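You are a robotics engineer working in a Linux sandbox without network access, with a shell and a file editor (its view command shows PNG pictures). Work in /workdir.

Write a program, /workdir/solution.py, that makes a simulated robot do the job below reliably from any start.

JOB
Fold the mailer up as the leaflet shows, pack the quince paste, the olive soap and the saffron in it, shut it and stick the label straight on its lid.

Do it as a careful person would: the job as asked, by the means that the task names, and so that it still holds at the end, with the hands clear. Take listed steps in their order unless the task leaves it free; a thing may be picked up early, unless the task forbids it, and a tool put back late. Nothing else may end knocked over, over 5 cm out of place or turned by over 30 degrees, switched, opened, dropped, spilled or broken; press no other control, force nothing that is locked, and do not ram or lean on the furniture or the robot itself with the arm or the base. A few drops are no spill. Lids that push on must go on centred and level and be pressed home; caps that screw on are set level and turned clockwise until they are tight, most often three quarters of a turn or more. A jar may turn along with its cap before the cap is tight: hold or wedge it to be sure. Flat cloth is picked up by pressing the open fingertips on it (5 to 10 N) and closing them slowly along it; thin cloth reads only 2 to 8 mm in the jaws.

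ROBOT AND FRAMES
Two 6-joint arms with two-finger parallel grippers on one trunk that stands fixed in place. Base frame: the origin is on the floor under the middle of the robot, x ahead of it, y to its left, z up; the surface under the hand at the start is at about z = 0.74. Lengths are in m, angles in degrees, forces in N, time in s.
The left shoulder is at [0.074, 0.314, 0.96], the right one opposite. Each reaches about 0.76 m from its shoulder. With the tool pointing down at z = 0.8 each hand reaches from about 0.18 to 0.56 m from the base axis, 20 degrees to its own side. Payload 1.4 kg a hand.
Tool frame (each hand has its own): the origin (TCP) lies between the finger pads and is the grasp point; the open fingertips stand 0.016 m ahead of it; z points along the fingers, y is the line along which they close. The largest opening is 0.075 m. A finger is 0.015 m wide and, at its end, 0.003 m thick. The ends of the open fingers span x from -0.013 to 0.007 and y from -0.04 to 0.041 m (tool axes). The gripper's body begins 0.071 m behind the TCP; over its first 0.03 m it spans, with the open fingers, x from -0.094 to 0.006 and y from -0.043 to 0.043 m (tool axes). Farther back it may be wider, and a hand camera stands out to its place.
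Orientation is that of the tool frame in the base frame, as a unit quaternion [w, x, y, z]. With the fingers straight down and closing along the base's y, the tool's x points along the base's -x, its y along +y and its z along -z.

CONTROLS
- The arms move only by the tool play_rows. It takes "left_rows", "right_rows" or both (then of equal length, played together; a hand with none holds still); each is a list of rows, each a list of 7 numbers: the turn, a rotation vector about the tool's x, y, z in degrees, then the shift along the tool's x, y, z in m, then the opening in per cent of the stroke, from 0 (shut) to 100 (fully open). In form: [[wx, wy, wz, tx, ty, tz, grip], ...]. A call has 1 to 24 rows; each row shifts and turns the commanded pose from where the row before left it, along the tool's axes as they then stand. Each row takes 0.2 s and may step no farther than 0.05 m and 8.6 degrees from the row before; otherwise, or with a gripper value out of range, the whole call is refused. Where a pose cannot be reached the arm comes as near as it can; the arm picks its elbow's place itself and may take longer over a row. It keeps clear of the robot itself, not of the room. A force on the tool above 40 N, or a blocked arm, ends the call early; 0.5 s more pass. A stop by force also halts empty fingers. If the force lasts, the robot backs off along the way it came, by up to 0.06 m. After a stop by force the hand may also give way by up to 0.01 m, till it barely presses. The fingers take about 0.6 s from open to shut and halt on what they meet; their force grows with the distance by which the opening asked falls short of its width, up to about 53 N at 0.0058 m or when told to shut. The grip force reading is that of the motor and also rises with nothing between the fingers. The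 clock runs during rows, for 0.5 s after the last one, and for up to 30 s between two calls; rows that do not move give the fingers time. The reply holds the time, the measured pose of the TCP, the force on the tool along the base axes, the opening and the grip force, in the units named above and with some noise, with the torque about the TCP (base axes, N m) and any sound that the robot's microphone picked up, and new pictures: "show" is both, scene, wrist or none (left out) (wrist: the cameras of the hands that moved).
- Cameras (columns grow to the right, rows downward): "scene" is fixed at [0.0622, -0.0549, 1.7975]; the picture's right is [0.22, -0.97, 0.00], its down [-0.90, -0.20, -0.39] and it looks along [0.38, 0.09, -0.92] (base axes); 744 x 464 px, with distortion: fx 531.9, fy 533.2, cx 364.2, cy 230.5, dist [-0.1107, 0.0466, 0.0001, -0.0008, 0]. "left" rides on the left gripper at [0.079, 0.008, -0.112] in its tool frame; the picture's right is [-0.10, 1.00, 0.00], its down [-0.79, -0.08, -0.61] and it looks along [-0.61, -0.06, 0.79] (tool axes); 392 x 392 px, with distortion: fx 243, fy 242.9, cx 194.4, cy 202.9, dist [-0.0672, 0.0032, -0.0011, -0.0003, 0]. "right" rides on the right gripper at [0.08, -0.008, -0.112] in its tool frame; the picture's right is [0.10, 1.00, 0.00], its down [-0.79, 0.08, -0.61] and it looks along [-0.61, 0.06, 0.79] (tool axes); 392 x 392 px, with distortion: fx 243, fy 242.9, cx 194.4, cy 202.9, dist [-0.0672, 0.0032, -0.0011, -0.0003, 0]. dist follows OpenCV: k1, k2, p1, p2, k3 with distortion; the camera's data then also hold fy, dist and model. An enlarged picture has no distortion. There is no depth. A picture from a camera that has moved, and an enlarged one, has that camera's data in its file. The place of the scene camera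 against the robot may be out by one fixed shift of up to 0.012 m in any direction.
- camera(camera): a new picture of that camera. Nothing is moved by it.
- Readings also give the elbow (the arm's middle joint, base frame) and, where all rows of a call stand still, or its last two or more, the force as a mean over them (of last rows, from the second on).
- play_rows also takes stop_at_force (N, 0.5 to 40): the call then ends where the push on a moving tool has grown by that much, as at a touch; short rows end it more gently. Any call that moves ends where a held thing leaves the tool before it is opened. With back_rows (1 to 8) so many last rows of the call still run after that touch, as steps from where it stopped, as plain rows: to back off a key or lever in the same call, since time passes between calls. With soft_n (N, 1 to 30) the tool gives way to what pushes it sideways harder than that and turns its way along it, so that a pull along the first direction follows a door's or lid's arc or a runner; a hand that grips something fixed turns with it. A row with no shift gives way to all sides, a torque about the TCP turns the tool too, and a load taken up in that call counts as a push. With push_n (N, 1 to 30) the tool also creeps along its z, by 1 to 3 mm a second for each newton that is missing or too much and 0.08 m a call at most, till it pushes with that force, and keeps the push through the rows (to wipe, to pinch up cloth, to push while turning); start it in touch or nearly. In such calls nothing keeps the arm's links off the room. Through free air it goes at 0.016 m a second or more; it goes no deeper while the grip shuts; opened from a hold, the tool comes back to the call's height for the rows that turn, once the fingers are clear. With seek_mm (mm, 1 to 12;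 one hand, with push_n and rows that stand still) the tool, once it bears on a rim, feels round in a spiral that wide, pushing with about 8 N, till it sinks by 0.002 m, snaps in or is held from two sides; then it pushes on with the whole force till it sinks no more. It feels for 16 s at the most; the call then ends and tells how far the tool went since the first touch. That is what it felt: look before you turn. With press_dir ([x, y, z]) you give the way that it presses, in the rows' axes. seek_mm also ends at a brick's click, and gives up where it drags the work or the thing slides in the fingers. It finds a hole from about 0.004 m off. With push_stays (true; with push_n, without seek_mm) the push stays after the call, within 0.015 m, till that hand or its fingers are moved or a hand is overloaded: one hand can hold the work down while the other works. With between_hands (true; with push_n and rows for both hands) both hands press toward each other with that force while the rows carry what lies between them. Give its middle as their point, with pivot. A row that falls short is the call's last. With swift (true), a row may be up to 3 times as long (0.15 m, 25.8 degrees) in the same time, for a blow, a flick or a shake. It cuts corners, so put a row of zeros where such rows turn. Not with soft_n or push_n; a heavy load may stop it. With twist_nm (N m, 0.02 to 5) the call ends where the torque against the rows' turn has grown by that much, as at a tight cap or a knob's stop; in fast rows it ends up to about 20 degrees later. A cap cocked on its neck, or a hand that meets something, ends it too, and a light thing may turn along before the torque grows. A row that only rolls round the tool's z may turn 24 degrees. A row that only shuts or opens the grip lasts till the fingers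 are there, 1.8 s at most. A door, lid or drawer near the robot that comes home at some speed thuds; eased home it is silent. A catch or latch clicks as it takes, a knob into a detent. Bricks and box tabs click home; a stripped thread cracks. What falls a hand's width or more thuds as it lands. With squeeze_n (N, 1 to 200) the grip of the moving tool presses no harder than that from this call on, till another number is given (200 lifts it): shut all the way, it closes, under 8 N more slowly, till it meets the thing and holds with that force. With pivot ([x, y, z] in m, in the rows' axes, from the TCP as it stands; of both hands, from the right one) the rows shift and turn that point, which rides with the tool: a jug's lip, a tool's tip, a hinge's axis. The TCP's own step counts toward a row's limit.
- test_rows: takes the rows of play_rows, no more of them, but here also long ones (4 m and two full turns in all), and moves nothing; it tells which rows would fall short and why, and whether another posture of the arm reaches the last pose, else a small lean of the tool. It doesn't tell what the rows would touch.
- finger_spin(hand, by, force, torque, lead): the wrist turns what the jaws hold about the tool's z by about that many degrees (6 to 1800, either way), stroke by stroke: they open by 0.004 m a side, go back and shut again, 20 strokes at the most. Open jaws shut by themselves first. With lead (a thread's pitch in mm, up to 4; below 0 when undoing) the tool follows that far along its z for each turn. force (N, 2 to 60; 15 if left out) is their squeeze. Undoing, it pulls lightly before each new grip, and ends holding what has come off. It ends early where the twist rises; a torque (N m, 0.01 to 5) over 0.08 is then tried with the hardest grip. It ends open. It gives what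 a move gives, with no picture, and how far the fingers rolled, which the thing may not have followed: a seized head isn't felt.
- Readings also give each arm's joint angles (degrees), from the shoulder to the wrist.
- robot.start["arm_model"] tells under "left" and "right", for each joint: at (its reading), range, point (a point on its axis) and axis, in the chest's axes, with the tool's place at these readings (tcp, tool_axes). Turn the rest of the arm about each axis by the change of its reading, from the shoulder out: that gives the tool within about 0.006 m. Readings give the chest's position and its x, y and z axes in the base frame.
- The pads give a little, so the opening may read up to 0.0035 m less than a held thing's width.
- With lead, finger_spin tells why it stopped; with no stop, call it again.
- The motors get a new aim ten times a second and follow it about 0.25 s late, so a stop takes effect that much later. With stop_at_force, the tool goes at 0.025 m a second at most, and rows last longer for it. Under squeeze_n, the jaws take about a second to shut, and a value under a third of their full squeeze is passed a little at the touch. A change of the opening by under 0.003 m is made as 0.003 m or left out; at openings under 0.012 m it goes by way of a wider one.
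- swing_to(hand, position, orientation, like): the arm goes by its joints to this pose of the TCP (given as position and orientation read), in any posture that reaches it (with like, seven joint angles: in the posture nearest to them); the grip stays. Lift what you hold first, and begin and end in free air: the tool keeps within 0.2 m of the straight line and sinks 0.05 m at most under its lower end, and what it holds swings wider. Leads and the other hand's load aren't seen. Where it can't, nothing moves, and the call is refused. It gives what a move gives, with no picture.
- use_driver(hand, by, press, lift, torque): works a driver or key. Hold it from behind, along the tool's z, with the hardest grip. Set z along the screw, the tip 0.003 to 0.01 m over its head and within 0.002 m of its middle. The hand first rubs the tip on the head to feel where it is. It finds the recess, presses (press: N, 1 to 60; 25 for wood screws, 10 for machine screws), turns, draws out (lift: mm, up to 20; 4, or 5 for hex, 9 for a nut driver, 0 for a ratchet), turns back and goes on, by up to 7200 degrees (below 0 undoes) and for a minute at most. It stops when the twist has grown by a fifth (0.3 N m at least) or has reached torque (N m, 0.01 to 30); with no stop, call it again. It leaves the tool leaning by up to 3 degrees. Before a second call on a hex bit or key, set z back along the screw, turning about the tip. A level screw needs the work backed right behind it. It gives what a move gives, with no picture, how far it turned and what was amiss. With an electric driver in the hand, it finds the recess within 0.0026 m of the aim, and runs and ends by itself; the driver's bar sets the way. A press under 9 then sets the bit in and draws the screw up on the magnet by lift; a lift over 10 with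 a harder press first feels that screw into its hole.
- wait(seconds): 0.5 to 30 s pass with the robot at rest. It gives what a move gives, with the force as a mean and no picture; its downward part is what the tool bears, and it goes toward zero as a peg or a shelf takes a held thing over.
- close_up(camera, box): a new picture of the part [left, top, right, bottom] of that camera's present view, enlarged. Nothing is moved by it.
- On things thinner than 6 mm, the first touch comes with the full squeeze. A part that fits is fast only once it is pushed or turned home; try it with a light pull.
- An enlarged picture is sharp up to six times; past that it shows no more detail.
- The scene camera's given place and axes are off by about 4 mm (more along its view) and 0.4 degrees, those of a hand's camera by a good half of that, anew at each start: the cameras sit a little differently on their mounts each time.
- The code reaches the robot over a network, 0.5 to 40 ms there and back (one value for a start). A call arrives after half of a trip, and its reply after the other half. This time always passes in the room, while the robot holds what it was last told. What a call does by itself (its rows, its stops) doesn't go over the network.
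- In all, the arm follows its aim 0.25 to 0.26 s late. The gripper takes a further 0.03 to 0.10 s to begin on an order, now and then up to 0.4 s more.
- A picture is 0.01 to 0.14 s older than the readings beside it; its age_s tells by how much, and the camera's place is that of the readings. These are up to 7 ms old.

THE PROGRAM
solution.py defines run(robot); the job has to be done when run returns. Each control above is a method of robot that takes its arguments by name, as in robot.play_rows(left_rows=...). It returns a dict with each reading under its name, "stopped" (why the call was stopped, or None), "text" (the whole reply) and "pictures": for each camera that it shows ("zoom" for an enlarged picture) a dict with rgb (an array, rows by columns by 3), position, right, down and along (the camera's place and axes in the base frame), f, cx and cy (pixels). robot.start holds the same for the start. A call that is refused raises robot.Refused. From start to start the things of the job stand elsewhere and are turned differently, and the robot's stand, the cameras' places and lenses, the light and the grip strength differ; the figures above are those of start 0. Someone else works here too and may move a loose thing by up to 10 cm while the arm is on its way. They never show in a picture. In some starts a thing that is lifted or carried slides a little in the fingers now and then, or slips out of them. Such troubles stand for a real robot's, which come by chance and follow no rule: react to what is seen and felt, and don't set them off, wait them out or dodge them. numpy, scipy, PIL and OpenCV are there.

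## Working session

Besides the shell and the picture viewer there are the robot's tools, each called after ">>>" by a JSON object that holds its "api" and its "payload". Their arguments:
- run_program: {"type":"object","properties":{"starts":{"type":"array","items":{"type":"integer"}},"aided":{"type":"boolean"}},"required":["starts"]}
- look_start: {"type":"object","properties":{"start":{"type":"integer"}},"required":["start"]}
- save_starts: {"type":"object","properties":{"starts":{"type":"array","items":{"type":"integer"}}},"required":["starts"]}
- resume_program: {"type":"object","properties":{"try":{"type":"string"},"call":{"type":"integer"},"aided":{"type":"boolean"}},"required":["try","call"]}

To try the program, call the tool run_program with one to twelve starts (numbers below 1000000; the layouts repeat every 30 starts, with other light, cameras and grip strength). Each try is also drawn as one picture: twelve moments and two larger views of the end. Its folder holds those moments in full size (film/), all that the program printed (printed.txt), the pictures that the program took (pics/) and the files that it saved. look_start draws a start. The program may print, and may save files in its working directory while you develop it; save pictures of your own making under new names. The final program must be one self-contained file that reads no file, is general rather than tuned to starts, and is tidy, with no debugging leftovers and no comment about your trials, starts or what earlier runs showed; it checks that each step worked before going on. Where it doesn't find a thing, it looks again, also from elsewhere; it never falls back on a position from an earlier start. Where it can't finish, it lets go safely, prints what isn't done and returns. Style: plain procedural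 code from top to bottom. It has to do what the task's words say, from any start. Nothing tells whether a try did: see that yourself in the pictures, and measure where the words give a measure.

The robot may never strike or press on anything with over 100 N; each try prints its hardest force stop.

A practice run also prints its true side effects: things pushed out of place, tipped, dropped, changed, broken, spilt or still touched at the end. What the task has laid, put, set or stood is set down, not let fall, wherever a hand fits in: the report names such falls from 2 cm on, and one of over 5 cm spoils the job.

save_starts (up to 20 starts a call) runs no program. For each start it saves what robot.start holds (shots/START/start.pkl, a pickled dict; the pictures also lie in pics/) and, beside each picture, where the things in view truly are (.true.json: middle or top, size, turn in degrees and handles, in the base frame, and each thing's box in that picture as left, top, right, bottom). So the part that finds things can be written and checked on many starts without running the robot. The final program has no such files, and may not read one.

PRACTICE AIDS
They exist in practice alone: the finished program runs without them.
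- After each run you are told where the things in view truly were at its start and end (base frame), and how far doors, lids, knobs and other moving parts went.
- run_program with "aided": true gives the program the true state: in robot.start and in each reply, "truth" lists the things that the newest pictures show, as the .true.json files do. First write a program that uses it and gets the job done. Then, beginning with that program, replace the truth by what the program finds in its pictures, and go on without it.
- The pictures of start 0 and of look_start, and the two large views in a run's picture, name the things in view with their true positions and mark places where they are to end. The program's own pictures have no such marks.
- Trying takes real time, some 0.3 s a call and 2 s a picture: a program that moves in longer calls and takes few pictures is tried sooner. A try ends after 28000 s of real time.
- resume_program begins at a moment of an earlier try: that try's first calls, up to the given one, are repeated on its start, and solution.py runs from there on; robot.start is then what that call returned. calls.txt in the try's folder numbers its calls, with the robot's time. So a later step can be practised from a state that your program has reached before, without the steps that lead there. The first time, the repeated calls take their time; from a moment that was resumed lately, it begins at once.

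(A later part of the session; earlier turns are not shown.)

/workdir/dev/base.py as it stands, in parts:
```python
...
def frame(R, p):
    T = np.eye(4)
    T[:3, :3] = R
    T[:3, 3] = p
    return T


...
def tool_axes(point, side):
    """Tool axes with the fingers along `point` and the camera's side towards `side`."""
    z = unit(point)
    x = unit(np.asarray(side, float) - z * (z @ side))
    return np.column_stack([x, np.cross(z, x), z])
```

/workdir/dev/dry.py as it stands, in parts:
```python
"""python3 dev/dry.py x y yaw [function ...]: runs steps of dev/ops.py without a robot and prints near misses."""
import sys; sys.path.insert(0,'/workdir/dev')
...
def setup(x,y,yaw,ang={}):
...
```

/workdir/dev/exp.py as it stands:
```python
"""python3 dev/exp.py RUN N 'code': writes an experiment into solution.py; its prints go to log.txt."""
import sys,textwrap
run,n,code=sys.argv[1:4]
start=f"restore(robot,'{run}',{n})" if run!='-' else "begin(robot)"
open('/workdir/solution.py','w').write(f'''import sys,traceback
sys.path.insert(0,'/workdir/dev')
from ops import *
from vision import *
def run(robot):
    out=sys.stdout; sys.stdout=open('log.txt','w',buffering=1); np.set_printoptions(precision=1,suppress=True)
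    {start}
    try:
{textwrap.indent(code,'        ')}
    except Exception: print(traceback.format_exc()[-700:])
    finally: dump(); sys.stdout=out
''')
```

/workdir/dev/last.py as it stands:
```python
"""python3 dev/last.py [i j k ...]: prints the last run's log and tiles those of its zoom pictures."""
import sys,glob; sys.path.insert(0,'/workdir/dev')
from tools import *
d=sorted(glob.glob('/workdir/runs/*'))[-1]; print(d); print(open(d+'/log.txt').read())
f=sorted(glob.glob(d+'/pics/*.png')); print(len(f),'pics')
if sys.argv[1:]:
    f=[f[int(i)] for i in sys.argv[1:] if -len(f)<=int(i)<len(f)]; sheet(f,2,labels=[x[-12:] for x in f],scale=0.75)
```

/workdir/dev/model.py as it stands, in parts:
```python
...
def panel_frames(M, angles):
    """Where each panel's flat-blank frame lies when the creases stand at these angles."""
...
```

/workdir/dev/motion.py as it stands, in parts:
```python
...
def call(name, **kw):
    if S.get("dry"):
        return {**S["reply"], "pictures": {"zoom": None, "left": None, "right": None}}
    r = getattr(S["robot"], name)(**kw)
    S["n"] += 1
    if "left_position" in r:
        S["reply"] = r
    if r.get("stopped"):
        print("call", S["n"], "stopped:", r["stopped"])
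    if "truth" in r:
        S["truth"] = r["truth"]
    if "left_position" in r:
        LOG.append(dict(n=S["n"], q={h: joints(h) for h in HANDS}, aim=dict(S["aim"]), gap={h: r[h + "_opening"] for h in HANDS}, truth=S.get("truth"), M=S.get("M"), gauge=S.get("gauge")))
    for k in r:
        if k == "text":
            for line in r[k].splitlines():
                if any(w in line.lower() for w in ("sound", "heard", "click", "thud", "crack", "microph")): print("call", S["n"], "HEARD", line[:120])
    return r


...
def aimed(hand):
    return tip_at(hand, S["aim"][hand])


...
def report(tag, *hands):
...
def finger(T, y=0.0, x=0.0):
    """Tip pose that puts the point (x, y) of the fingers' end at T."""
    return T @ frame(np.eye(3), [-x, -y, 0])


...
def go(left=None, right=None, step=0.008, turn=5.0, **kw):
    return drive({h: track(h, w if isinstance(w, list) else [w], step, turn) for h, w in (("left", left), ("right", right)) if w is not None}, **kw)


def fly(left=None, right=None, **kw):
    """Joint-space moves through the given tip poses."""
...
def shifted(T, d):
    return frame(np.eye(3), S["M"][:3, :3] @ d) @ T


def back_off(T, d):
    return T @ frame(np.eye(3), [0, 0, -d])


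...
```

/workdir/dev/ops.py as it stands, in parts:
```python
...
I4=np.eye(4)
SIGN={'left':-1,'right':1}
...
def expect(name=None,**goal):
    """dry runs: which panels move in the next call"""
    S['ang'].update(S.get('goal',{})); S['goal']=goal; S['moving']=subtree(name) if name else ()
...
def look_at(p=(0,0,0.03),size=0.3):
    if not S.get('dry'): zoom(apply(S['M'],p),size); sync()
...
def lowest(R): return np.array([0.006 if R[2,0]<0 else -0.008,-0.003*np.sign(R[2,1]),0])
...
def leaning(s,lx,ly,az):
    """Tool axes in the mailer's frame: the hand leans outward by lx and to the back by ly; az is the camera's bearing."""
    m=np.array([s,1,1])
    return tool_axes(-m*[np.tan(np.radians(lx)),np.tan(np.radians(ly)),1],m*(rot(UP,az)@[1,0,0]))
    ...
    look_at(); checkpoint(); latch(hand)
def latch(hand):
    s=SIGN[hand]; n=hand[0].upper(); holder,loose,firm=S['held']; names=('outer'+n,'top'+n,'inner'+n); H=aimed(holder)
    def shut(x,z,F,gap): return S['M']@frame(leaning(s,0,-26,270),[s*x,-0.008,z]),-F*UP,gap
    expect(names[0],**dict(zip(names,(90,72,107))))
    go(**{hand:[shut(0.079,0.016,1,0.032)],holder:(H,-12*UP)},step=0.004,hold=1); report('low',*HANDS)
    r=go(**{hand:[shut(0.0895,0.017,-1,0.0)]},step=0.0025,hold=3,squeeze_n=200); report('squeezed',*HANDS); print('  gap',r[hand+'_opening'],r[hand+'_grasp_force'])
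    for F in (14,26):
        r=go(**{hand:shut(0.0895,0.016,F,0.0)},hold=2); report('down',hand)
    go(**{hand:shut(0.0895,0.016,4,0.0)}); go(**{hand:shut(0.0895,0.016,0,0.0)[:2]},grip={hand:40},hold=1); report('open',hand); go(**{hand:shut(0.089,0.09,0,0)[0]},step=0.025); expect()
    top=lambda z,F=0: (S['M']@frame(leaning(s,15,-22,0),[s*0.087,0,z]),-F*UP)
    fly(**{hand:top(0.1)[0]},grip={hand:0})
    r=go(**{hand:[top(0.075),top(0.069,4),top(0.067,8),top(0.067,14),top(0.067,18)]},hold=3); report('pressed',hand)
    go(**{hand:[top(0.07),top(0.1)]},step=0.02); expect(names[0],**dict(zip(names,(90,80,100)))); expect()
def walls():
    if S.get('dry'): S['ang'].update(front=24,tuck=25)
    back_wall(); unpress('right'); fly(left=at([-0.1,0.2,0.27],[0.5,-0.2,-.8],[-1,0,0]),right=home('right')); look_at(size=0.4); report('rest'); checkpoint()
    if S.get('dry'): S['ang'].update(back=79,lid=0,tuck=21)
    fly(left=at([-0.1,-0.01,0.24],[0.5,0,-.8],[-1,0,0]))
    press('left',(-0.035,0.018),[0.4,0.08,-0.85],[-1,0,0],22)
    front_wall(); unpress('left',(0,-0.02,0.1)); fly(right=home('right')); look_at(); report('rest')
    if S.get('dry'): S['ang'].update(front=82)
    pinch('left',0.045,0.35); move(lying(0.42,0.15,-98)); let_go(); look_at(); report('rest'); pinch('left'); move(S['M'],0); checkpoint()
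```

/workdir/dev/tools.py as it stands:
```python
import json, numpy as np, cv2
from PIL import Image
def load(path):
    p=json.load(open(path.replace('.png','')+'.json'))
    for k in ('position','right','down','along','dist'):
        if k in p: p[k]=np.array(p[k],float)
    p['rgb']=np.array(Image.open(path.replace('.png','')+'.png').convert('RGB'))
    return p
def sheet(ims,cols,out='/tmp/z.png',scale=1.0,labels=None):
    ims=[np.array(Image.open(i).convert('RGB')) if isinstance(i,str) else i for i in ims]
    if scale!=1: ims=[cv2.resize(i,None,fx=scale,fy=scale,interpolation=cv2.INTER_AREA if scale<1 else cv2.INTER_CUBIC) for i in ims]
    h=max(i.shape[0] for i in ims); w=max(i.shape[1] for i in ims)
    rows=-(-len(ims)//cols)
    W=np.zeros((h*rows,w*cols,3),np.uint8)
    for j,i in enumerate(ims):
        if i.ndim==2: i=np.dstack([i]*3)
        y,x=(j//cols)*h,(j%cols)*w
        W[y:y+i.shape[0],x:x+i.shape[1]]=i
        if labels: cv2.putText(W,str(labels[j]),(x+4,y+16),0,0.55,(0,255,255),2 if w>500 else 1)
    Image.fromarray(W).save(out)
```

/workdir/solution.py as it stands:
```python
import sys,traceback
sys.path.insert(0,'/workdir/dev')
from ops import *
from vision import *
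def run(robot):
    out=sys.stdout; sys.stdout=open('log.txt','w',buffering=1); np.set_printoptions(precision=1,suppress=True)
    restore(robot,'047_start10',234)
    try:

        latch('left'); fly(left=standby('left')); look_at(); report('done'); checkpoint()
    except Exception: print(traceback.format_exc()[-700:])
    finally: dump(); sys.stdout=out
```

>>> {"api": "resume_program", "payload": {"try": "047_start10", "call": 234, "aided": true}}

```text
start 10: the program ran to its end; ended at 452 s after 12 calls; force stops 0; side effects: parcel front is still touched; picture: runs/049_start10/film.png
truly, at the start (base frame, m): mailer middle [0.517, 0.128, 0.741], turned 13.0 degrees; quince paste middle [0.433, 0.536, 0.749], turned 103.0 degrees; mailer inside top [0.516, 0.132, 0.743], turned 13.0 degrees; olive soap middle [0.586, 0.528, 0.749], turned -175.0 degrees; saffron middle [0.407, -0.254, 0.748], turned -112.0 degrees; label middle [0.505, -0.18, 0.815], turned -90.0 degrees; mailer left inner wall middle [0.325, 0.085, 0.741], turned to 0.0 degrees (shut 90.0, open 0.0); mailer left wall top middle [0.359, 0.092, 0.741], turned to 0.0 degrees (shut 90.0, open 0.0); mailer left lid wing middle [0.376, 0.272, 0.741], turned to 0.0 degrees (shut 90.0, open 0.0); mailer left front ear middle [0.425, 0.02, 0.741], turned to -0.0 degrees (shut 90.0, open 0.0); mailer left back ear middle [0.387, 0.186, 0.741], turned to 0.0 degrees (shut 90.0, open 0.0); mailer left outer wall middle [0.394, 0.1, 0.741], turned to -0.0 degrees (shut 90.0, open 0.0); mailer lid middle [0.479, 0.295, 0.741], turned to -0.0 degrees (shut 90.0, open 0.0); mailer tuck flap middle [0.462, 0.374, 0.741], turned to -0.0 degrees (shut 90.0, open 0.0); mailer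 back wall middle [0.498, 0.212, 0.741], turned to -0.0 degrees (shut 90.0, open 0.0); mailer front wall middle [0.536, 0.044, 0.741], turned to 0.0 degrees (shut 90.0, open 0.0)
truly, at the end (base frame, m): mailer middle [0.404, 0.101, 0.743], turned -89.0 degrees; quince paste middle [0.433, 0.536, 0.749], turned 103.0 degrees; mailer inside top [0.408, 0.101, 0.744], turned -89.0 degrees; olive soap middle [0.586, 0.528, 0.749], turned -175.0 degrees; saffron middle [0.407, -0.254, 0.748], turned -112.0 degrees; label middle [0.505, -0.18, 0.815], turned -90.0 degrees; mailer right front ear middle [0.374, 0.01, 0.774], turned to 89.5 degrees (shut 90.0, open 0.0); mailer front wall middle [0.348, 0.1, 0.774], turned to 87.0 degrees (shut 90.0, open 0.0); mailer right inner wall middle [0.406, 0.015, 0.777], turned to 99.7 degrees (shut 90.0, open 0.0); mailer right wall top middle [0.405, 0.011, 0.808], turned to 79.6 degrees (shut 90.0, open 0.0); mailer right outer wall middle [0.406, 0.008, 0.775], turned to 89.7 degrees (shut 90.0, open 0.0); mailer back wall middle [0.457, 0.102, 0.776], turned to 91.1 degrees (shut 90.0, open 0.0); mailer right lid wing middle [0.466, -0.003, 0.861], turned to 1.1 degrees (shut 90.0, open 0.0); mailer lid middle [0.464, 0.103, 0.861], turned to -11.8 degrees (shut 90.0, open 0.0); mailer left front ear middle [0.369, 0.19, 0.774], turned to 89.5 degrees (shut 90.0, open 0.0); mailer left inner wall middle [0.401, 0.186, 0.778], turned to 106.5 degrees (shut 90.0, open 0.0)
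truly, parts that move: mailer left inner wall turns from 90 (shut) to 0 (open) degrees: 0 at the start, 0 to 111.4 on the way, 106.5 at the end; mailer left wall top turns from 90 (shut) to 0 (open) degrees: 0 at the start, 0 to 98.4 on the way, 69.8 at the end; mailer left lid wing turns from 90 (shut) to 0 (open) degrees: 0 at the start, 0 to 1.3 on the way, 1.3 at the end; mailer left front ear turns from 90 (shut) to 0 (open) degrees: -0 at the start, -0 to 90.4 on the way, 89.5 at the end; mailer left back ear turns from 90 (shut) to 0 (open) degrees: 0 at the start, 0 to 0 on the way, 0 at the end; mailer left outer wall turns from 90 (shut) to 0 (open) degrees: -0 at the start, -0 to 90.4 on the way, 89.7 at the end; mailer lid turns from 90 (shut) to 0 (open) degrees: -0 at the start, -11.8 to -0 on the way, -11.8 at the end; mailer tuck flap turns from 90 (shut) to 0 (open) degrees: -0 at the start, -0 to -0 on the way, -0 at the end
```

```bash
cd /workdir && python3 dev/last.py
```

```text
/workdir/runs/049_start10
235 low |l p[-79, -4, 17] e[0, 4, 1] F[0, 0, 1] |r p[47, -53, 36] e[3, 2, 0] F[-2, -1, 14] |M [404, 102, 742] -88 t0 back:91 fearL:90 fearR:90 front:86 innerL:58 innerR:100 outerL:90 outerR:90 topL:98 topR:80
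236 squeezed |l p[-90, -4, 18] e[0, 4, 1] F[2, 2, -3] |r p[47, -53, 36] e[3, 2, 0] F[-1, -1, 15] |M [404, 101, 742] -89 t1 back:91 fearL:90 fearR:90 front:86 innerL:111 innerR:100 outerL:90 outerR:90 topL:69 topR:80
  gap 0.0086 35.3
237 down |l p[-90, -3, 20] e[-1, 5, 4] F[0, 1, 18] |M [404, 101, 741] -89 t0 back:91 fearL:90 fearR:90 front:86 innerL:111 innerR:100 outerL:90 outerR:90 topL:69 topR:80
238 down |l p[-92, -6, 16] e[-3, 2, 0] F[1, 2, 22] |M [404, 101, 741] -89 t0 back:91 fearL:90 fearR:90 front:86 innerL:111 innerR:100 outerL:90 outerR:90 topL:69 topR:80
240 open |l p[-91, -2, 18] e[-1, 6, 2] F[0, 1, -3] |M [404, 101, 743] -89 t1 back:91 fearL:90 fearR:90 front:87 innerL:107 innerR:100 outerL:90 outerR:90 topL:70 topR:80
243 pressed |l p[-89, -5, 65] e[-2, -5, -2] F[-1, 0, 21] |M [404, 101, 741] -89 t0 fearL:90 fearR:90 front:86 innerL:106 innerR:100 outerL:90 outerR:90 topL:70 topR:80
246 done |M [404, 101, 743] -89 t1 back:91 fearL:90 fearR:90 front:87 innerL:106 innerR:100 lid:-12 outerR:90 topR:80
checkpoint 246

2 pics
```

```bash
cd /workdir && python3 - <<'E'
s=open('dev/ops.py').read()
a=s.index("    for F in (14,26):\n        r=go(**{hand:shut")
b=s.index("    top=lambda z,F=0")
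new='''    go(**{hand:shut(0.0895,0.036,-2,0.0)},squeeze_n=3,hold=2); report('eased',hand)
    for N,z,F in ((3,0.03,4),(6,0.022,7),(12,0.012,13)):
        r=go(**{hand:shut(0.0895,z,F,0.0)},step=0.003,hold=2,squeeze_n=N); report('down',hand); print('  gap',r[hand+'_opening'],r[hand+'_grasp_force'])
    go(**{hand:shut(0.0895,0.016,0,0.0)},squeeze_n=3); go(**{hand:shut(0.0895,0.016,0,0.03)},step=0.003,hold=1,squeeze_n=200); report('open',hand); go(**{hand:shut(0.089,0.09,0,0)[0]},step=0.025); expect()
'''
open('dev/ops.py','w').write(s[:a]+new+s[b:])
E
```

```text
(no output)
```

>>> {"api": "resume_program", "payload": {"try": "047_start10", "call": 234, "aided": true}}

```text
start 10: the program ran to its end; ended at 456 s after 14 calls; force stops 0; side effects: parcel front is still touched; picture: runs/050_start10/film.png
truly, at the start (base frame, m): mailer middle [0.517, 0.128, 0.741], turned 13.0 degrees; quince paste middle [0.433, 0.536, 0.749], turned 103.0 degrees; mailer inside top [0.516, 0.132, 0.743], turned 13.0 degrees; olive soap middle [0.586, 0.528, 0.749], turned -175.0 degrees; saffron middle [0.407, -0.254, 0.748], turned -112.0 degrees; label middle [0.505, -0.18, 0.815], turned -90.0 degrees; mailer left inner wall middle [0.325, 0.085, 0.741], turned to 0.0 degrees (shut 90.0, open 0.0); mailer left wall top middle [0.359, 0.092, 0.741], turned to 0.0 degrees (shut 90.0, open 0.0); mailer left lid wing middle [0.376, 0.272, 0.741], turned to 0.0 degrees (shut 90.0, open 0.0); mailer left front ear middle [0.425, 0.02, 0.741], turned to -0.0 degrees (shut 90.0, open 0.0); mailer left back ear middle [0.387, 0.186, 0.741], turned to 0.0 degrees (shut 90.0, open 0.0); mailer left outer wall middle [0.394, 0.1, 0.741], turned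 to -0.0 degrees (shut 90.0, open 0.0); mailer lid middle [0.479, 0.295, 0.741], turned to -0.0 degrees (shut 90.0, open 0.0); mailer tuck flap middle [0.462, 0.374, 0.741], turned to -0.0 degrees (shut 90.0, open 0.0); mailer back wall middle [0.498, 0.212, 0.741], turned to -0.0 degrees (shut 90.0, open 0.0); mailer front wall middle [0.536, 0.044, 0.741], turned to 0.0 degrees (shut 90.0, open 0.0)
truly, at the end (base frame, m): mailer middle [0.4, 0.105, 0.742], turned -87.0 degrees; mailer inside top [0.404, 0.105, 0.744], turned -87.0 degrees; olive soap middle [0.586, 0.528, 0.749], turned -175.0 degrees; saffron middle [0.407, -0.254, 0.748], turned -112.0 degrees; label middle [0.505, -0.18, 0.815], turned -90.0 degrees; mailer right front ear middle [0.372, 0.013, 0.774], turned to 89.5 degrees (shut 90.0, open 0.0); mailer front wall middle [0.344, 0.102, 0.774], turned to 86.9 degrees (shut 90.0, open 0.0); mailer right inner wall middle [0.404, 0.018, 0.777], turned to 99.7 degrees (shut 90.0, open 0.0); mailer right wall top middle [0.404, 0.015, 0.808], turned to 79.6 degrees (shut 90.0, open 0.0); mailer right outer wall middle [0.404, 0.011, 0.775], turned to 89.7 degrees (shut 90.0, open 0.0); mailer back wall middle [0.453, 0.107, 0.776], turned to 91.1 degrees (shut 90.0, open 0.0); mailer right lid wing middle [0.465, 0.002, 0.86], turned to 1.1 degrees (shut 90.0, open 0.0); mailer lid middle [0.461, 0.108, 0.86], turned to -11.8 degrees (shut 90.0, open 0.0); mailer left front ear middle [0.364, 0.193, 0.774], turned to 89.5 degrees (shut 90.0, open 0.0); mailer left inner wall middle [0.396, 0.191, 0.778], turned to 109.0 degrees (shut 90.0, open 0.0); mailer left wall top middle [0.395, 0.195, 0.809], turned to 69.5 degrees (shut 90.0, open 0.0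)
truly, parts that move: mailer left inner wall turns from 90 (shut) to 0 (open) degrees: 0 at the start, 0 to 111.9 on the way, 109 at the end; mailer left wall top turns from 90 (shut) to 0 (open) degrees: 0 at the start, 0 to 98.4 on the way, 69.5 at the end; mailer left lid wing turns from 90 (shut) to 0 (open) degrees: 0 at the start, 0 to 1.3 on the way, 1.3 at the end; mailer left front ear turns from 90 (shut) to 0 (open) degrees: -0 at the start, -0 to 90.4 on the way, 89.5 at the end; mailer left back ear turns from 90 (shut) to 0 (open) degrees: 0 at the start, 0 to 0 on the way, 0 at the end; mailer left outer wall turns from 90 (shut) to 0 (open) degrees: -0 at the start, -0 to 90.4 on the way, 89.9 at the end; mailer lid turns from 90 (shut) to 0 (open) degrees: -0 at the start, -11.8 to -0 on the way, -11.8 at the end; mailer tuck flap turns from 90 (shut) to 0 (open) degrees: -0 at the start, -0 to -0 on the way, -0 at the end
```

```bash
cd /workdir && python3 dev/last.py
```

```text
/workdir/runs/050_start10
235 low |l p[-79, -4, 17] e[0, 4, 1] F[0, 0, 1] |r p[47, -53, 36] e[3, 2, 0] F[-2, -1, 14] |M [404, 102, 742] -88 t0 back:91 fearL:90 fearR:90 front:86 innerL:58 innerR:100 outerL:90 outerR:90 topL:98 topR:80
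236 squeezed |l p[-90, -4, 18] e[0, 4, 1] F[2, 2, -3] |r p[47, -53, 36] e[3, 2, 0] F[-1, -1, 15] |M [404, 101, 742] -89 t1 back:91 fearL:90 fearR:90 front:86 innerL:111 innerR:100 outerL:90 outerR:90 topL:69 topR:80
  gap 0.0086 35.3
237 eased |l p[-94, -10, 26] e[-4, -2, -10] F[0, 1, -10] |M [401, 106, 747] -87 t3 back:91 fearL:90 fearR:90 front:88 innerL:112 innerR:100 outerL:90 outerR:90 topL:68 topR:80
238 down |l p[-94, -11, 25] e[-4, -3, -5] F[1, 1, 1] |M [400, 107, 746] -87 t2 back:91 fearL:90 fearR:90 front:88 innerL:112 innerR:100 outerL:90 outerR:90 topL:68 topR:80
  gap 0.0086 35.8
239 down |l p[-92, -10, 21] e[-3, -2, -1] F[-1, -1, 9] |M [400, 105, 743] -87 t2 back:91 fearL:90 fearR:90 front:88 innerL:111 innerR:100 outerL:90 outerR:90 topL:69 topR:80
  gap 0.0086 36.1
240 down |l p[-93, -9, 19] e[-3, -1, 7] F[-1, -2, 22] |M [400, 105, 741] -87 t0 back:91 fearL:90 fearR:90 front:86 innerL:110 innerR:100 outerL:90 outerR:90 topL:70 topR:80
  gap 0.0086 35.9
242 open |l p[-90, -4, 20] e[-1, 4, 4] F[-1, -1, 0] |M [400, 105, 742] -87 t1 back:91 fearL:90 fearR:90 front:87 innerL:109 innerR:100 outerL:90 outerR:90 topL:69 topR:80
245 pressed |l p[-89, -5, 66] e[-2, -5, -1] F[-1, 1, 22] |M [400, 105, 741] -87 t0 fearL:90 fearR:90 front:86 innerL:109 innerR:100 outerL:90 outerR:90 topL:70 topR:80
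248 done |M [400, 105, 742] -87 t1 back:91 fearL:90 fearR:90 front:87 innerL:109 innerR:100 lid:-12 outerR:90 topR:80
checkpoint 248

2 pics
```

```bash
cd /workdir && python3 - <<'E'
s=open('dev/ops.py').read()
a=s.index("    go(**{hand:shut(0.0895,0.036,-2,0.0)},squeeze_n=3")
b=s.index("    top=lambda z,F=0")
new='''    for N in (4,8,14):
        go(**{hand:[shut(0.0895,0.017,0,0.014),shut(0.0895,0.017,0,0.0141),shut(0.0895,0.034,0,0.014)]},hold=1); report('eased',hand)
        r=go(**{hand:shut(0.0895,0.034,0,0.0)},hold=3,squeeze_n=N); report('regrip',hand); print('  gap',r[hand+'_opening'],r[hand+'_grasp_force'])
        r=go(**{hand:[shut(0.0895,0.034,N,0.0),shut(0.0895,0.014,N+2,0.0)]},step=0.003,hold=2); report('down',hand)
    go(**{hand:shut(0.0895,0.016,0,0.0)}); go(**{hand:shut(0.0895,0.016,0,0.03)},step=0.003,hold=1,squeeze_n=200); report('open',hand); go(**{hand:shut(0.089,0.09,0,0)[0]},step=0.025); expect()
'''
open('dev/ops.py','w').write(s[:a]+new+s[b:])
E
```

```text
(no output)
```

>>> {"api": "resume_program", "payload": {"try": "047_start10", "call": 234, "aided": true}}

```text
start 10: the program ran to its end; ended at 468 s after 19 calls; force stops 0; side effects: parcel front is still touched; picture: runs/051_start10/film.png
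truly, at the start (base frame, m): mailer middle [0.517, 0.128, 0.741], turned 13.0 degrees; quince paste middle [0.433, 0.536, 0.749], turned 103.0 degrees; mailer inside top [0.516, 0.132, 0.743], turned 13.0 degrees; olive soap middle [0.586, 0.528, 0.749], turned -175.0 degrees; saffron middle [0.407, -0.254, 0.748], turned -112.0 degrees; label middle [0.505, -0.18, 0.815], turned -90.0 degrees; mailer left inner wall middle [0.325, 0.085, 0.741], turned to 0.0 degrees (shut 90.0, open 0.0); mailer left wall top middle [0.359, 0.092, 0.741], turned to 0.0 degrees (shut 90.0, open 0.0); mailer left lid wing middle [0.376, 0.272, 0.741], turned to 0.0 degrees (shut 90.0, open 0.0); mailer left front ear middle [0.425, 0.02, 0.741], turned to -0.0 degrees (shut 90.0, open 0.0); mailer left back ear middle [0.387, 0.186, 0.741], turned to 0.0 degrees (shut 90.0, open 0.0); mailer left outer wall middle [0.394, 0.1, 0.741], turned to -0.0 degrees (shut 90.0, open 0.0); mailer lid middle [0.479, 0.295, 0.741], turned to -0.0 degrees (shut 90.0, open 0.0); mailer tuck flap middle [0.462, 0.374, 0.741], turned to -0.0 degrees (shut 90.0, open 0.0); mailer back wall middle [0.498, 0.212, 0.741], turned to -0.0 degrees (shut 90.0, open 0.0); mailer front wall middle [0.536, 0.044, 0.741], turned to 0.0 degrees (shut 90.0, open 0.0)
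truly, at the end (base frame, m): mailer middle [0.404, 0.101, 0.744], turned -89.0 degrees; quince paste middle [0.433, 0.536, 0.749], turned 103.0 degrees; mailer inside top [0.408, 0.101, 0.746], turned -89.0 degrees; olive soap middle [0.586, 0.528, 0.749], turned -175.0 degrees; saffron middle [0.407, -0.254, 0.748], turned -112.0 degrees; label middle [0.505, -0.18, 0.815], turned -90.0 degrees; mailer front wall middle [0.348, 0.099, 0.774], turned to 88.8 degrees (shut 90.0, open 0.0); mailer right inner wall middle [0.404, 0.014, 0.779], turned to 99.7 degrees (shut 90.0, open 0.0); mailer right wall top middle [0.403, 0.011, 0.81], turned to 79.6 degrees (shut 90.0, open 0.0); mailer right outer wall middle [0.405, 0.007, 0.777], turned to 89.7 degrees (shut 90.0, open 0.0); mailer back wall middle [0.456, 0.102, 0.78], turned to 90.4 degrees (shut 90.0, open 0.0); mailer right lid wing middle [0.465, -0.004, 0.864], turned to 1.1 degrees (shut 90.0, open 0.0); mailer lid middle [0.462, 0.102, 0.864], turned to -12.5 degrees (shut 90.0, open 0.0); mailer left front ear middle [0.369, 0.19, 0.774], turned to 89.5 degrees (shut 90.0, open 0.0); mailer left inner wall middle [0.4, 0.187, 0.778], turned to 98.3 degrees (shut 90.0, open 0.0); mailer left wall top middle [0.398, 0.191, 0.81], turned to 81.0 degrees (shut 90.0, open 0.0)
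truly, parts that move: mailer left inner wall turns from 90 (shut) to 0 (open) degrees: 0 at the start, 0 to 111 on the way, 98.3 at the end; mailer left wall top turns from 90 (shut) to 0 (open) degrees: 0 at the start, 0 to 98.4 on the way, 81 at the end; mailer left lid wing turns from 90 (shut) to 0 (open) degrees: 0 at the start, 0 to 1.3 on the way, 1.3 at the end; mailer left front ear turns from 90 (shut) to 0 (open) degrees: -0 at the start, -0 to 90.4 on the way, 89.5 at the end; mailer left back ear turns from 90 (shut) to 0 (open) degrees: 0 at the start, 0 to 0 on the way, 0 at the end; mailer left outer wall turns from 90 (shut) to 0 (open) degrees: -0 at the start, -0 to 90.4 on the way, 89.6 at the end; mailer lid turns from 90 (shut) to 0 (open) degrees: -0 at the start, -12.5 to -0 on the way, -12.5 at the end; mailer tuck flap turns from 90 (shut) to 0 (open) degrees: -0 at the start, -0 to -0 on the way, -0 at the end
```

```bash
cd /workdir && python3 dev/last.py | sed 's/back:91 //; s/fearL:[0-9]* fearR:90 //; s/innerR:100 //; s/outerR:90 //; s/topR:80//'
```

```text
/workdir/runs/051_start10
235 low |l p[-79, -4, 17] e[0, 4, 1] F[0, 0, 1] |r p[47, -53, 36] e[3, 2, 0] F[-2, -1, 14] |M [404, 102, 742] -88 t0 front:86 innerL:58 outerL:90 topL:98 
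236 squeezed |l p[-89, -3, 18] e[0, 5, 1] F[1, 2, -3] |r p[47, -53, 36] e[3, 2, 0] F[-1, -1, 15] |M [404, 101, 742] -89 t1 front:86 innerL:111 outerL:90 topL:69 
  gap 0.0086 36.6
237 eased |l p[-88, -6, 35] e[2, 2, 1] F[0, 0, -1] |M [404, 101, 743] -89 t1 front:87 innerL:108 outerL:90 topL:70 
238 regrip |l p[-89, -6, 35] e[0, 2, 1] F[0, 0, 0] |M [404, 101, 743] -89 t1 front:87 innerL:109 outerL:90 topL:69 
  gap 0.0099 5.6
239 down |l p[-90, -9, 8] e[0, -1, -6] F[1, 0, 6] |M [404, 101, 742] -89 t0 front:86 innerL:100 outerL:90 topL:80 
240 eased |l p[-88, -5, 35] e[1, 3, 1] F[-1, 0, -3] |M [404, 101, 743] -89 t1 front:87 innerL:100 outerL:90 topL:80 
call 241 HEARD heard: click, click
241 regrip |l p[-90, -5, 36] e[0, 3, 2] F[0, -1, 0] |M [404, 101, 743] -89 t2 front:87 innerL:100 outerL:90 topL:80 
  gap 0.0088 30.4
242 down |l p[-90, -4, 32] e[0, 4, 18] F[-3, -8, 30] |M [404, 101, 741] -89 t0 front:86 innerL:100 outerL:90 topL:81 
243 eased |l p[-90, -5, 35] e[-1, 3, 1] F[1, 0, -2] |M [404, 101, 744] -89 t3 front:89 innerL:99 outerL:90 topL:81 
244 regrip |l p[-90, -5, 35] e[-1, 3, 1] F[0, 1, 0] |M [404, 101, 744] -89 t3 front:89 innerL:99 outerL:90 topL:81 
  gap 0.0091 17.2
245 down |l p[-90, -3, 16] e[-1, 5, 2] F[-1, 0, 19] |M [404, 101, 741] -89 t0 back:90 front:86 innerL:99 outerL:90 topL:81 
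247 open |l p[-89, -1, 16] e[0, 7, 0] F[1, 2, -3] |M [404, 101, 744] -89 t3 back:90 front:89 innerL:98 outerL:90 topL:81 
250 pressed |l p[-88, -3, 65] e[-1, -3, -2] F[-1, 0, 20] |M [404, 101, 741] -89 t0 front:86 innerL:98 outerL:90 topL:81 
253 done |M [404, 101, 744] -89 t3 back:90 front:89 innerL:98 lid:-12 
checkpoint 253

2 pics
```

```bash
cd /workdir
python3 - <<'E'
s=open('dev/ops.py').read()
a=s.index("def latch(hand):")
b=s.index("def walls():")
new='''def latch(hand):
    s=SIGN[hand]; n=hand[0].upper(); holder,loose,firm=S['held']; names=('outer'+n,'top'+n,'inner'+n); H=aimed(holder)
    def shut(x,z,F,gap): return S['M']@frame(leaning(s,0,-26,270),[s*x,-0.008,z]),-F*UP,gap
    expect(names[0],**dict(zip(names,(90,80,100)))); S['clicks']=0
    go(**{hand:[shut(0.079,0.016,1,0.032)],holder:(H,-12*UP)},step=0.004,hold=1); report('low',*HANDS)
    r=go(**{hand:[shut(0.0895,0.017,-1,0.0)]},step=0.0025,hold=3,squeeze_n=200); report('squeezed',hand); print('  gap',r[hand+'_opening'])
    for attempt in range(3):
        if S['clicks'] or (S.get('dry') and attempt): break
        go(**{hand:[shut(0.0895,0.017,0,0.014),shut(0.0895,0.017,0,0.0141),shut(0.0895,0.034,0,0.014)]},hold=1)
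        go(**{hand:[shut(0.0895,0.034,0,0.0)]*4+[shut(0.0895,0.034,4,0.0),shut(0.0895,0.018,5,0.0)]},step=0.003,hold=1,squeeze_n=4); report('down',hand)
        go(**{hand:shut(0.0895,0.017,0,0.0)},squeeze_n=200,hold=3); report('squeezed',hand)
    go(**{hand:[shut(0.0895,0.017,0,0.024)]*3+[shut(0.0895,0.09,0,0.024)]},step=0.025); expect(); report('out',hand)
def wing(hand,lean=52,az=0):
    s=SIGN[hand]; name='wing'+hand[0].upper()
    F=panel_frames(I4,{'back':91,'lid':-8})['lid']; c,d=np.cos(np.radians(lean)),np.sin(np.radians(lean))
    R=tool_axes([-s*d,-c,0],[s*np.cos(np.radians(az)),0,0])
    def tip(phi,gap,force=0.0,w=0.044):
        c,d=np.cos(np.radians(phi)),np.sin(np.radians(phi))
        n=w*d-0.0015*c-np.interp(phi,[60,90],[0.004,0])
        return S['M']@F@frame(R,[s*(0.082+w*c+0.005*d),0.178,n-gap/2]),F[:3,:3]@[-s*force*d,0,force*c],gap
    T=tip(-25,0.02)[0]
    fly(**{hand:shifted(back_off(T,0.04),[s*0.02,0,0.0])},grip={hand:27}); go(**{hand:T},step=0.02)
    expect(name,**{name:40}); go(**{hand:[tip(-5,0.02),tip(10,0.03,1.5),tip(25,0.045,2),tip(40,0.06,1.5)]},step=0.008); report(name,hand)
    expect(name,**{name:135}); go(**{hand:[tip(p,0.07,1.2) for p in (55,70,85,100,115,130)]},step=0.012); report(name,hand)
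    flat=S['M']@F@frame(R,[s*0.046,0.178,0.0015])
    expect(name,**{name:178}); r=go(**{hand:[tip(140,0.056,1),(flat,np.zeros(3),0.0)]},step=0.003,hold=3,squeeze_n=200); report(name,hand); print('  gap',r[hand+'_opening'])
    call('wait',seconds=3); look_at((s*0.07,0.06,0.12),0.15); report('held',hand)
    expect(name,**{name:100}); go(**{hand:[tip(140,0.056)]+[tip(p,0.07) for p in (120,100,80)]},step=0.008); expect()
    go(**{hand:shifted(back_off(aimed(hand),0.05),[s*0.03,0,0])},step=0.03)
'''
open('dev/ops.py','w').write(s[:a]+new+s[b:])
s=open('dev/motion.py').read()
s=s.replace('''print("call", S["n"], "HEARD", line[:120])''','''print("call", S["n"], "HEARD", line[:120]); S["clicks"] = S.get("clicks", 0) + line.count("click")''')
open('dev/motion.py','w').write(s)
E
cat > dev/d.py <<'E'
"""python3 dev/d.py 'list of (x,y,yaw)' 'angles' 'code' [all]: dry run with a short summary of near misses."""
import sys; sys.path.insert(0,'/workdir/dev')
from dry import *
from ops import *
import io,contextlib
BOX=dict(front=87,back=91,tuck=20,lid=-12,**{k+n:v for n in 'LR' for k,v in dict(fear=90,bear=90,outer=90,top=80,inner=100).items()})
for x,y,yaw,*arg in eval(sys.argv[1]):
  setup(x,y,yaw,eval(sys.argv[2])); f=io.StringIO(); err=''
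  try:
    with contextlib.redirect_stdout(f): exec(sys.argv[3])
  except ValueError as e: err=str(e)
  L=f.getvalue().splitlines(); W={}
  for i,l in enumerate(L):
    if 'rows]' in l:
      tag=next((m for m in L[i:] if m.startswith('--')),'')[3:]
      for w in l.split(']')[1].split():
        if ('tip' in w or 'fin' in w) and len(sys.argv)<5: continue
        a,d=w.split(':')
        if '(J' in d: W[(w,tag)]=0
        else: W[(a,tag)]=min(W.get((a,tag),99),int(d))
  print('==',x,y,yaw,arg,f"{S['rows']*0.2:.0f}s",' '.join(f'{a}@{t}:{d}' for (a,t),d in W.items()),err)
E
python3 dev/d.py "[(0.42,0.11,-86,l,a) for l in (40,52,62) for a in (0,180)]" "BOX" "pinch('right',0.045); wing('left',*arg)"; python3 dev/d.py "[(0.42,0.15,-98,l,a) for l in (40,52,62) for a in (0,180)]" "BOX" "pinch('left'); wing('right',*arg)"
```

```text
== 0.42 0.11 -86 [40, 0] 6s  ('UNREACHABLE fly', 'left', np.float64(0.0018552094983554982), array([ -8.,  51.,  51.,  88.,  51., -95.]))
== 0.42 0.11 -86 [40, 180] 19s l:78..86(J3)@wingL:0 l:72..81(J3)@wingL:0 
== 0.42 0.11 -86 [52, 0] 6s  ('UNREACHABLE fly', 'left', np.float64(0.02027384419464062), array([ -13.,   55.,   50.,   88.,   40., -104.]))
== 0.42 0.11 -86 [52, 180] 6s  ('UNREACHABLE fly', 'left', np.float64(0.0057697649840122095), array([-20.,  62.,  53.,  88.,  42.,  67.]))
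== 0.42 0.11 -86 [62, 0] 6s  ('UNREACHABLE fly', 'left', np.float64(0.054093312389301484), array([ -16.,   61.,   46.,   88.,   32., -114.]))
== 0.42 0.11 -86 [62, 180] 6s  ('UNREACHABLE fly', 'left', np.float64(0.02987846924393714), array([-22.,  70.,  48.,  88.,  34.,  58.]))
== 0.42 0.15 -98 [40, 0] 18s r.body/tuck@wingR:-1 r.body/tuck@:2 
== 0.42 0.15 -98 [40, 180] 6s  ('UNREACHABLE fly', 'right', np.float64(0.008125452512623862), array([ 16.,  40.,  84.,  43.,  51., 118.]))
== 0.42 0.15 -98 [52, 0] 18s  
== 0.42 0.15 -98 [52, 180] 6s  ('UNREACHABLE fly', 'right', np.float64(0.014440681631582799), array([ 13.,  40.,  95.,  26.,  40., 118.]))
== 0.42 0.15 -98 [62, 0] 18s r.cam/feeder@wingR:3 r.cam/feeder@:11 
== 0.42 0.15 -98 [62, 180] 6s  ('UNREACHABLE fly', 'right', np.float64(0.029121018521445826), array([ 11.,  42., 103.,   9.,  32., 118.]))
```

```bash
cd /workdir && python3 dev/d.py "[(0.42,0.11,-86,l,a) for l in (30,35,40) for a in (180,)]+[(x,y,w,l,a) for x,y,w in ((0.39,0.06,-86),(0.39,0.06,-75),(0.40,0.02,-80)) for l,a in ((35,180),(45,180),(48,0))]" "BOX" "pinch('right',0.045); wing('left',*arg)"
```

```text
== 0.42 0.11 -86 [30, 180] 19s l:78..85(J3)@wingL:0 l:73..80(J3)@wingL:0 
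== 0.42 0.11 -86 [35, 180] 19s l:78..85(J3)@wingL:0 l:72..80(J3)@wingL:0 
== 0.42 0.11 -86 [40, 180] 19s l:78..86(J3)@wingL:0 l:72..81(J3)@wingL:0 
== 0.39 0.06 -86 [35, 180] 19s  
== 0.39 0.06 -86 [45, 180] 19s  
== 0.39 0.06 -86 [48, 0] 18s  
== 0.39 0.06 -75 [35, 180] 19s l:103..114(J5)@wingL:0 l:115..116(J5)@wingL:0 l:107..115(J5)@:0 
== 0.39 0.06 -75 [45, 180] 19s l:101..114(J5)@wingL:0 l:114..116(J5)@wingL:0 l:106..115(J5)@:0 
== 0.39 0.06 -75 [48, 0] 18s  
== 0.4 0.02 -80 [35, 180] 19s r.cam/feeder@wingL:9 l:106..115(J5)@wingL:0 l:116..117(J5)@wingL:0 r.cam/feeder@:9 l:109..116(J5)@:0 
== 0.4 0.02 -80 [45, 180] 19s r.cam/feeder@wingL:9 l:104..116(J5)@wingL:0 l:116..118(J5)@wingL:0 r.cam/feeder@:9 l:108..117(J5)@:0 
== 0.4 0.02 -80 [48, 0] 18s r.cam/feeder@wingL:9 r.cam/feeder@:9 
```

```bash
cd /workdir && cat >> dev/ops.py <<'E'
def hold_side(hand,force=14):
    s=SIGN[hand]; R=leaning(s,35,-10,270)
    T=lambda z: S['M']@frame(R,[s*0.091,0.0,z])
    fly(**{hand:T(0.1)},grip={hand:0}); go(**{hand:[T(0.075),T(0.069),(T(0.068),-force*UP)]},hold=1); report('holding',hand)
def shut_lid(hand,lean=45,az=0,X=0.035):
    s=SIGN[hand]; R=leaning(s,lean,0,az); low=lowest(R)[0]
    def jaws(front,z,gap,F=(0,0)): return finger(S['M']@frame(R,[s*X,front+gap/2,z]),x=low),np.array([0,*F]),gap
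    def ridge(lid): return np.array([0.054,0.065])+0.1047*np.array([-np.sin(np.radians(lid)),np.cos(np.radians(lid))])
    def push(lid,tuck,gap,force=1.5):
        a=np.radians(lid+tuck); n=np.array([np.cos(a),np.sin(a)])
        y,z=ridge(lid)+0.043*np.array([-n[1],n[0]])+0.0015*n
        return jaws(y+0.005*max(n[0],0),z,gap,-force*n)
    def straddle(lid,tuck,depth,F):
        y,z=ridge(lid); a,b=np.radians([lid,180-lid-tuck])
        front,rear=y-(depth*np.sin(b)+0.0015)/np.cos(b),y+(depth*np.sin(a)+0.0015)/np.cos(a)
        return jaws(front,z-depth,min(rear-front,0.075),F)
    T=push(-12,0,0.02)[0]
    fly(**{hand:shifted(T,[s*0.07,0,0.01])},grip={hand:27}); go(**{hand:T},step=0.02)
    expect('tuck',tuck=114,lid=3); go(**{hand:[push(-10,20,0.03,0.5),push(-6,45,0.04),push(-2,70,0.055),push(0,95,0.06),push(3,114,0.06)]},step=0.012); report('tuck',hand)
    for keys in (((10,114,0.024,(-2,-1)),(20,114,0.03,(-2.5,-1.5)),(30,114,0.035,(-1,-1.5))),((40,114,0.039,(0,-1.5)),(50,114,0.04,(0,-1.5))),((58,114,0.036,(0,-1.5)),(66,110,0.03,(0,-1.5)))):
        expect('lid',lid=keys[-1][0],tuck=keys[-1][1]); go(**{hand:[straddle(*k) for k in keys]},step=0.005); look_at((0,0,0.07),0.18); report('lid',*HANDS)
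    expect('lid',lid=90,tuck=90,wingL=90,wingR=90)
    go(**{hand:[jaws(-0.07,0.08,0.075,(0,-2)),jaws(-0.095,0.073,0.075,(0,-2)),jaws(-0.105,0.067,0.075,(0,-3)),jaws(-0.105,0.065,0.075,(0,-8))]},step=0.005,hold=10); report('shut',*HANDS); expect()
    go(**{hand:[jaws(-0.105,0.067,0.075),jaws(-0.105,0.12,0.075)]},step=0.01); report('off',hand)
E
sed -i 's/^def wing(hand,lean=52/def wing(hand,lean=50/' dev/ops.py
python3 dev/d.py "[(0.39,0.06,w,h,l,a) for w in (-82,-92) for h in ('left','right') for l,a in ((45,0),(45,180),(55,0))]" "{**BOX,'wingL':98,'wingR':98}" "hold_side(OTHER[arg[0]]); shut_lid(*arg)";  python3 dev/d.py "[(0.39,0.06,-82)]" "BOX" "pinch('left',0.045); wing('right')"
```

```text
== 0.39 0.06 -82 ['left', 45, 0] 26s  
== 0.39 0.06 -82 ['left', 45, 180] 18s l:109..112(J5)@tuck:0 l:112..115(J5)@lid:0 l:115..115(J5)@lid:0 ('UNREACHABLE', 'left', np.float64(0.0018), array([ 13.,  20., 144.,  -3.,  49., 118.]))
== 0.39 0.06 -82 ['left', 55, 0] 26s  
== 0.39 0.06 -82 ['right', 45, 0] 8s r:27..98(J2)@:0 r:78..84(J3)@:0 ('UNREACHABLE', 'right', np.float64(0.0001), array([ 27.,  61.,  18.,  82.,  48., -64.]))
== 0.39 0.06 -82 ['right', 45, 180] 18s r:110..112(J5)@tuck:0 r:113..114(J5)@lid:0 r:115..115(J5)@lid:0 ('UNREACHABLE', 'right', np.float64(0.0013), array([ 29.,  31., 124.,   5.,  49., 118.]))
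== 0.39 0.06 -82 ['right', 55, 0] 26s r.cam/feeder@lid:5 r.cam/feeder@shut:5 r.cam/feeder@off:11 
== 0.39 0.06 -92 ['left', 45, 0] 26s l:77..80(J3)@tuck:0 
== 0.39 0.06 -92 ['left', 45, 180] 26s  
== 0.39 0.06 -92 ['left', 55, 0] 26s  
== 0.39 0.06 -92 ['right', 45, 0] 25s  
== 0.39 0.06 -92 ['right', 45, 180] 8s r:-5..111(J5)@:0 ('UNREACHABLE', 'right', np.float64(0.0029), array([ 19.,  36.,  78.,  46.,  49., 118.]))
== 0.39 0.06 -92 ['right', 55, 0] 25s r.cam/feeder@lid:13 r.cam/feeder@shut:15 
== 0.39 0.06 -82 [] 18s r:77..82(J3)@wingR:0 
```

```bash
cd /workdir && python3 dev/exp.py 051_start10 253 "
hand,loose,firm=S['held']; g=panel_frames(I4,{'front':89})['front']@np.linalg.inv(panel_frames(I4,{'front':86})['front'])@firm; S['held']=(hand,g,g); follow()
move(lying(0.39,0.06,-86)); follow(); wing('left'); fly(left=standby('left')); look_at(); report('rest')
S['ang']['front']=88; let_go(); fly(right=standby('right')); pinch('left',0.045,wall=89); move(S['M'],0); follow(); wing('right'); fly(right=standby('right')); let_go(); fly(left=standby('left')); look_at(); report('rest'); checkpoint()
hold_side('right'); shut_lid('left'); go(right=[aimed('right'),raised(aimed('right'),0.05)]); fly(left=standby('left'),right=standby('right')); call('wait',seconds=5); look_at(); report('end'); checkpoint()"
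```

```text
(no output)
```

>>> {"api": "resume_program", "payload": {"try": "051_start10", "call": 253, "aided": true}}

```text
start 10: the program ran to its end; ended at 555 s after 47 calls; force stops 0; side effects: none; picture: runs/052_start10/film.png
truly, at the start (base frame, m): mailer middle [0.517, 0.128, 0.741], turned 13.0 degrees; quince paste middle [0.433, 0.536, 0.749], turned 103.0 degrees; mailer inside top [0.516, 0.132, 0.743], turned 13.0 degrees; olive soap middle [0.586, 0.528, 0.749], turned -175.0 degrees; saffron middle [0.407, -0.254, 0.748], turned -112.0 degrees; label middle [0.505, -0.18, 0.815], turned -90.0 degrees; mailer left inner wall middle [0.325, 0.085, 0.741], turned to 0.0 degrees (shut 90.0, open 0.0); mailer left wall top middle [0.359, 0.092, 0.741], turned to 0.0 degrees (shut 90.0, open 0.0); mailer left lid wing middle [0.376, 0.272, 0.741], turned to 0.0 degrees (shut 90.0, open 0.0); mailer left front ear middle [0.425, 0.02, 0.741], turned to -0.0 degrees (shut 90.0, open 0.0); mailer left back ear middle [0.387, 0.186, 0.741], turned to 0.0 degrees (shut 90.0, open 0.0); mailer left outer wall middle [0.394, 0.1, 0.741], turned to -0.0 degrees (shut 90.0, open 0.0); mailer lid middle [0.479, 0.295, 0.741], turned to -0.0 degrees (shut 90.0, open 0.0); mailer tuck flap middle [0.462, 0.374, 0.741], turned to -0.0 degrees (shut 90.0, open 0.0); mailer back wall middle [0.498, 0.212, 0.741], turned to -0.0 degrees (shut 90.0, open 0.0); mailer front wall middle [0.536, 0.044, 0.741], turned to 0.0 degrees (shut 90.0, open 0.0)
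truly, at the end (base frame, m): mailer middle [0.253, 0.025, 0.101], turned -71.0 degrees; quince paste middle [0.433, 0.536, 0.749], turned 103.0 degrees; mailer inside top [0.253, 0.025, 0.097], turned -71.0 degrees; olive soap middle [0.586, 0.528, 0.749], turned -175.0 degrees; saffron middle [0.407, -0.254, 0.748], turned -112.0 degrees; label middle [0.505, -0.18, 0.815], turned -90.0 degrees; label feeder middle [0.546, -0.18, 0.777], turned -90.0 degrees
truly, parts that move: mailer left inner wall turns from 90 (shut) to 0 (open) degrees: 0 at the start, 0 to 111 on the way, 98.2 at the end; mailer left wall top turns from 90 (shut) to 0 (open) degrees: 0 at the start, 0 to 98.4 on the way, 81.1 at the end; mailer left lid wing turns from 90 (shut) to 0 (open) degrees: 0 at the start, 0 to 46.2 on the way, 21.3 at the end; mailer left front ear turns from 90 (shut) to 0 (open) degrees: -0 at the start, -0 to 90.4 on the way, 89.5 at the end; mailer left back ear turns from 90 (shut) to 0 (open) degrees: 0 at the start, 0 to 0 on the way, 0 at the end; mailer left outer wall turns from 90 (shut) to 0 (open) degrees: -0 at the start, -0 to 90.4 on the way, 89.6 at the end; mailer lid turns from 90 (shut) to 0 (open) degrees: -0 at the start, -12.6 to 3.4 on the way, -1.2 at the end; mailer tuck flap turns from 90 (shut) to 0 (open) degrees: -0 at the start, -0 to 19.3 on the way, 16 at the end
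```

```bash
cd /workdir && python3 dev/last.py 1 3 4 5 6 7 | sed -E 's/(fear|bear|inner|outer|top)[LR]:[0-9]* ?//g'
```

```text
/workdir/runs/052_start10
  follow err [1.3 0.9] 1.0
254 moved |r p[51, -58, 35] e[6, -4, -1] F[-1, -1, 11] |M [371, 58, 741] -86 t0 back:90 front:90 lid:-13 
  follow err [1.8 4. ] 0.1
257 wingL |l p[-119, 73, 124] e[0, 7, 1] F[-3, 5, -1] |M [371, 58, 743] -86 t1 back:91 front:91 wingL:12
258 wingL |l p[-83, 90, 121] e[-25, 30, -2] F[-10, -3, 1] |M [377, 50, 742] -90 t0 back:91 front:91 wingL:46
259 wingL |l p[-63, 73, 122] e[-17, 15, -2] F[-6, 2, 3] |M [380, 46, 741] -91 t0 front:91 lid:-4 tuck:19 wingL:21
  gap 0.0
261 held |l p[-80, 62, 122] e[-18, 13, -2] F[-7, 1, 3] |M [380, 46, 741] -91 t0 front:91 lid:-4 tuck:19 wingL:21
265 rest |M [373, 50, 742] -87 t0 back:91 front:91 lid:-2 
  gap 0.0023
273 moved |l p[-45, -54, 36] e[0, 0, 0] F[1, -2, 11] |M [372, 48, 743] -88 t2 back:91 front:90 lid:-3 wingL:21
  follow err [-2.   1.3] 0.8
276 wingR |r p[124, 71, 123] e[5, 4, 1] F[2, 5, 0] |M [372, 48, 744] -88 t2 back:91 front:91 wingL:21 wingR:15
277 wingR |r p[85, 84, 119] e[27, 24, -5] F[9, -4, 1] |M [375, 53, 743] -85 t1 back:91 front:90 wingR:66
278 wingR |r p[56, 65, 122] e[10, 7, -2] F[2, -2, 0] |M [376, 56, 742] -84 t1 front:90 tuck:12 wingR:33
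  gap 0.0
280 held |r p[64, 60, 122] e[11, 6, -2] F[2, -3, 1] |M [376, 56, 742] -85 t1 front:90 tuck:12 wingR:33
288 rest |M [374, 54, 741] -86 t0 wingL:21 wingR:33
checkpoint 288
290 holding |r p[131, -36, 17] e[40, -36, -51] F[0, 1, 1] |M [380, 63, 741] -79 t0 back:90 front:90 wingL:21 wingR:28
293 tuck |l p[-31, 44, 151] e[0, 4, -5] F[0, 2, 2] |M [338, 54, 742] -69 t0 back:91 front:90 tuck:16 wingL:21 wingR:28
295 lid |l p[-15, 76, 120] e[-4, -7, -5] F[1, 3, 0] |r p[130, -5, 17] e[26, -48, -51] F[0, 0, 1] |M [299, 41, 743] -66 t3 back:91 tuck:16 wingL:21 wingR:28
call 296 HEARD heard: thud
297 lid |l p[-35, 35, 88] e[-5, -4, -9] F[-1, 1, 2] |r p[130, 55, 16] e[30, -46, -52] F[0, 0, 1] |M [253, 25, 101] -71 t106 
299 lid |l p[-37, -11, 74] e[-6, -3, -8] F[-1, 1, 2] |r p[130, 55, 16] e[30, -46, -52] F[-1, -1, 2] |M [253, 25, 101] -71 t106 
SHORT 300 ["row 2 (row 2: the arm would meet the robot's body; short by 0.005 m and 0.0 degrees)"]
aws(-0.095,0.073,0.075,(0,-2)),jaws(-0.105,0.067,0.075,(0,-3)),jaws(-0.105,0.065,0.075,(0,-8))]},step=0.005,hold=10); report('shut',*HANDS); expect()
    ~~^^^^^^^^^^^^^^^^^^^^^^^^^^^^^^^^^^^^^^^^^^^^^^^^^^^^^^^^^^^^^^^^^^^^^^^^^^^^^^^^^^^^^^^^^^^^^^^^^^^^^^^^^^^^^^^^^^^^^^^^^^^^^^^^^^^^^^^^^^^^^^^^^^^^^^^^^^^^^
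  File "/workdir/dev/motion.py", line 242, in go
    return drive({h: track(h, w if isinstance(w, list) else [w], step, turn) for h, w in (("left", left), ("right", right)) if w is not None}, **kw)
  File "/workdir/dev/motion.py", line 233, in drive
    if S.get("strict", True): raise ValueError("stopped")
                              ^^^^^^^^^^^^^^^^^^^^^^^^^^^
ValueError: stopped


8 pics
```

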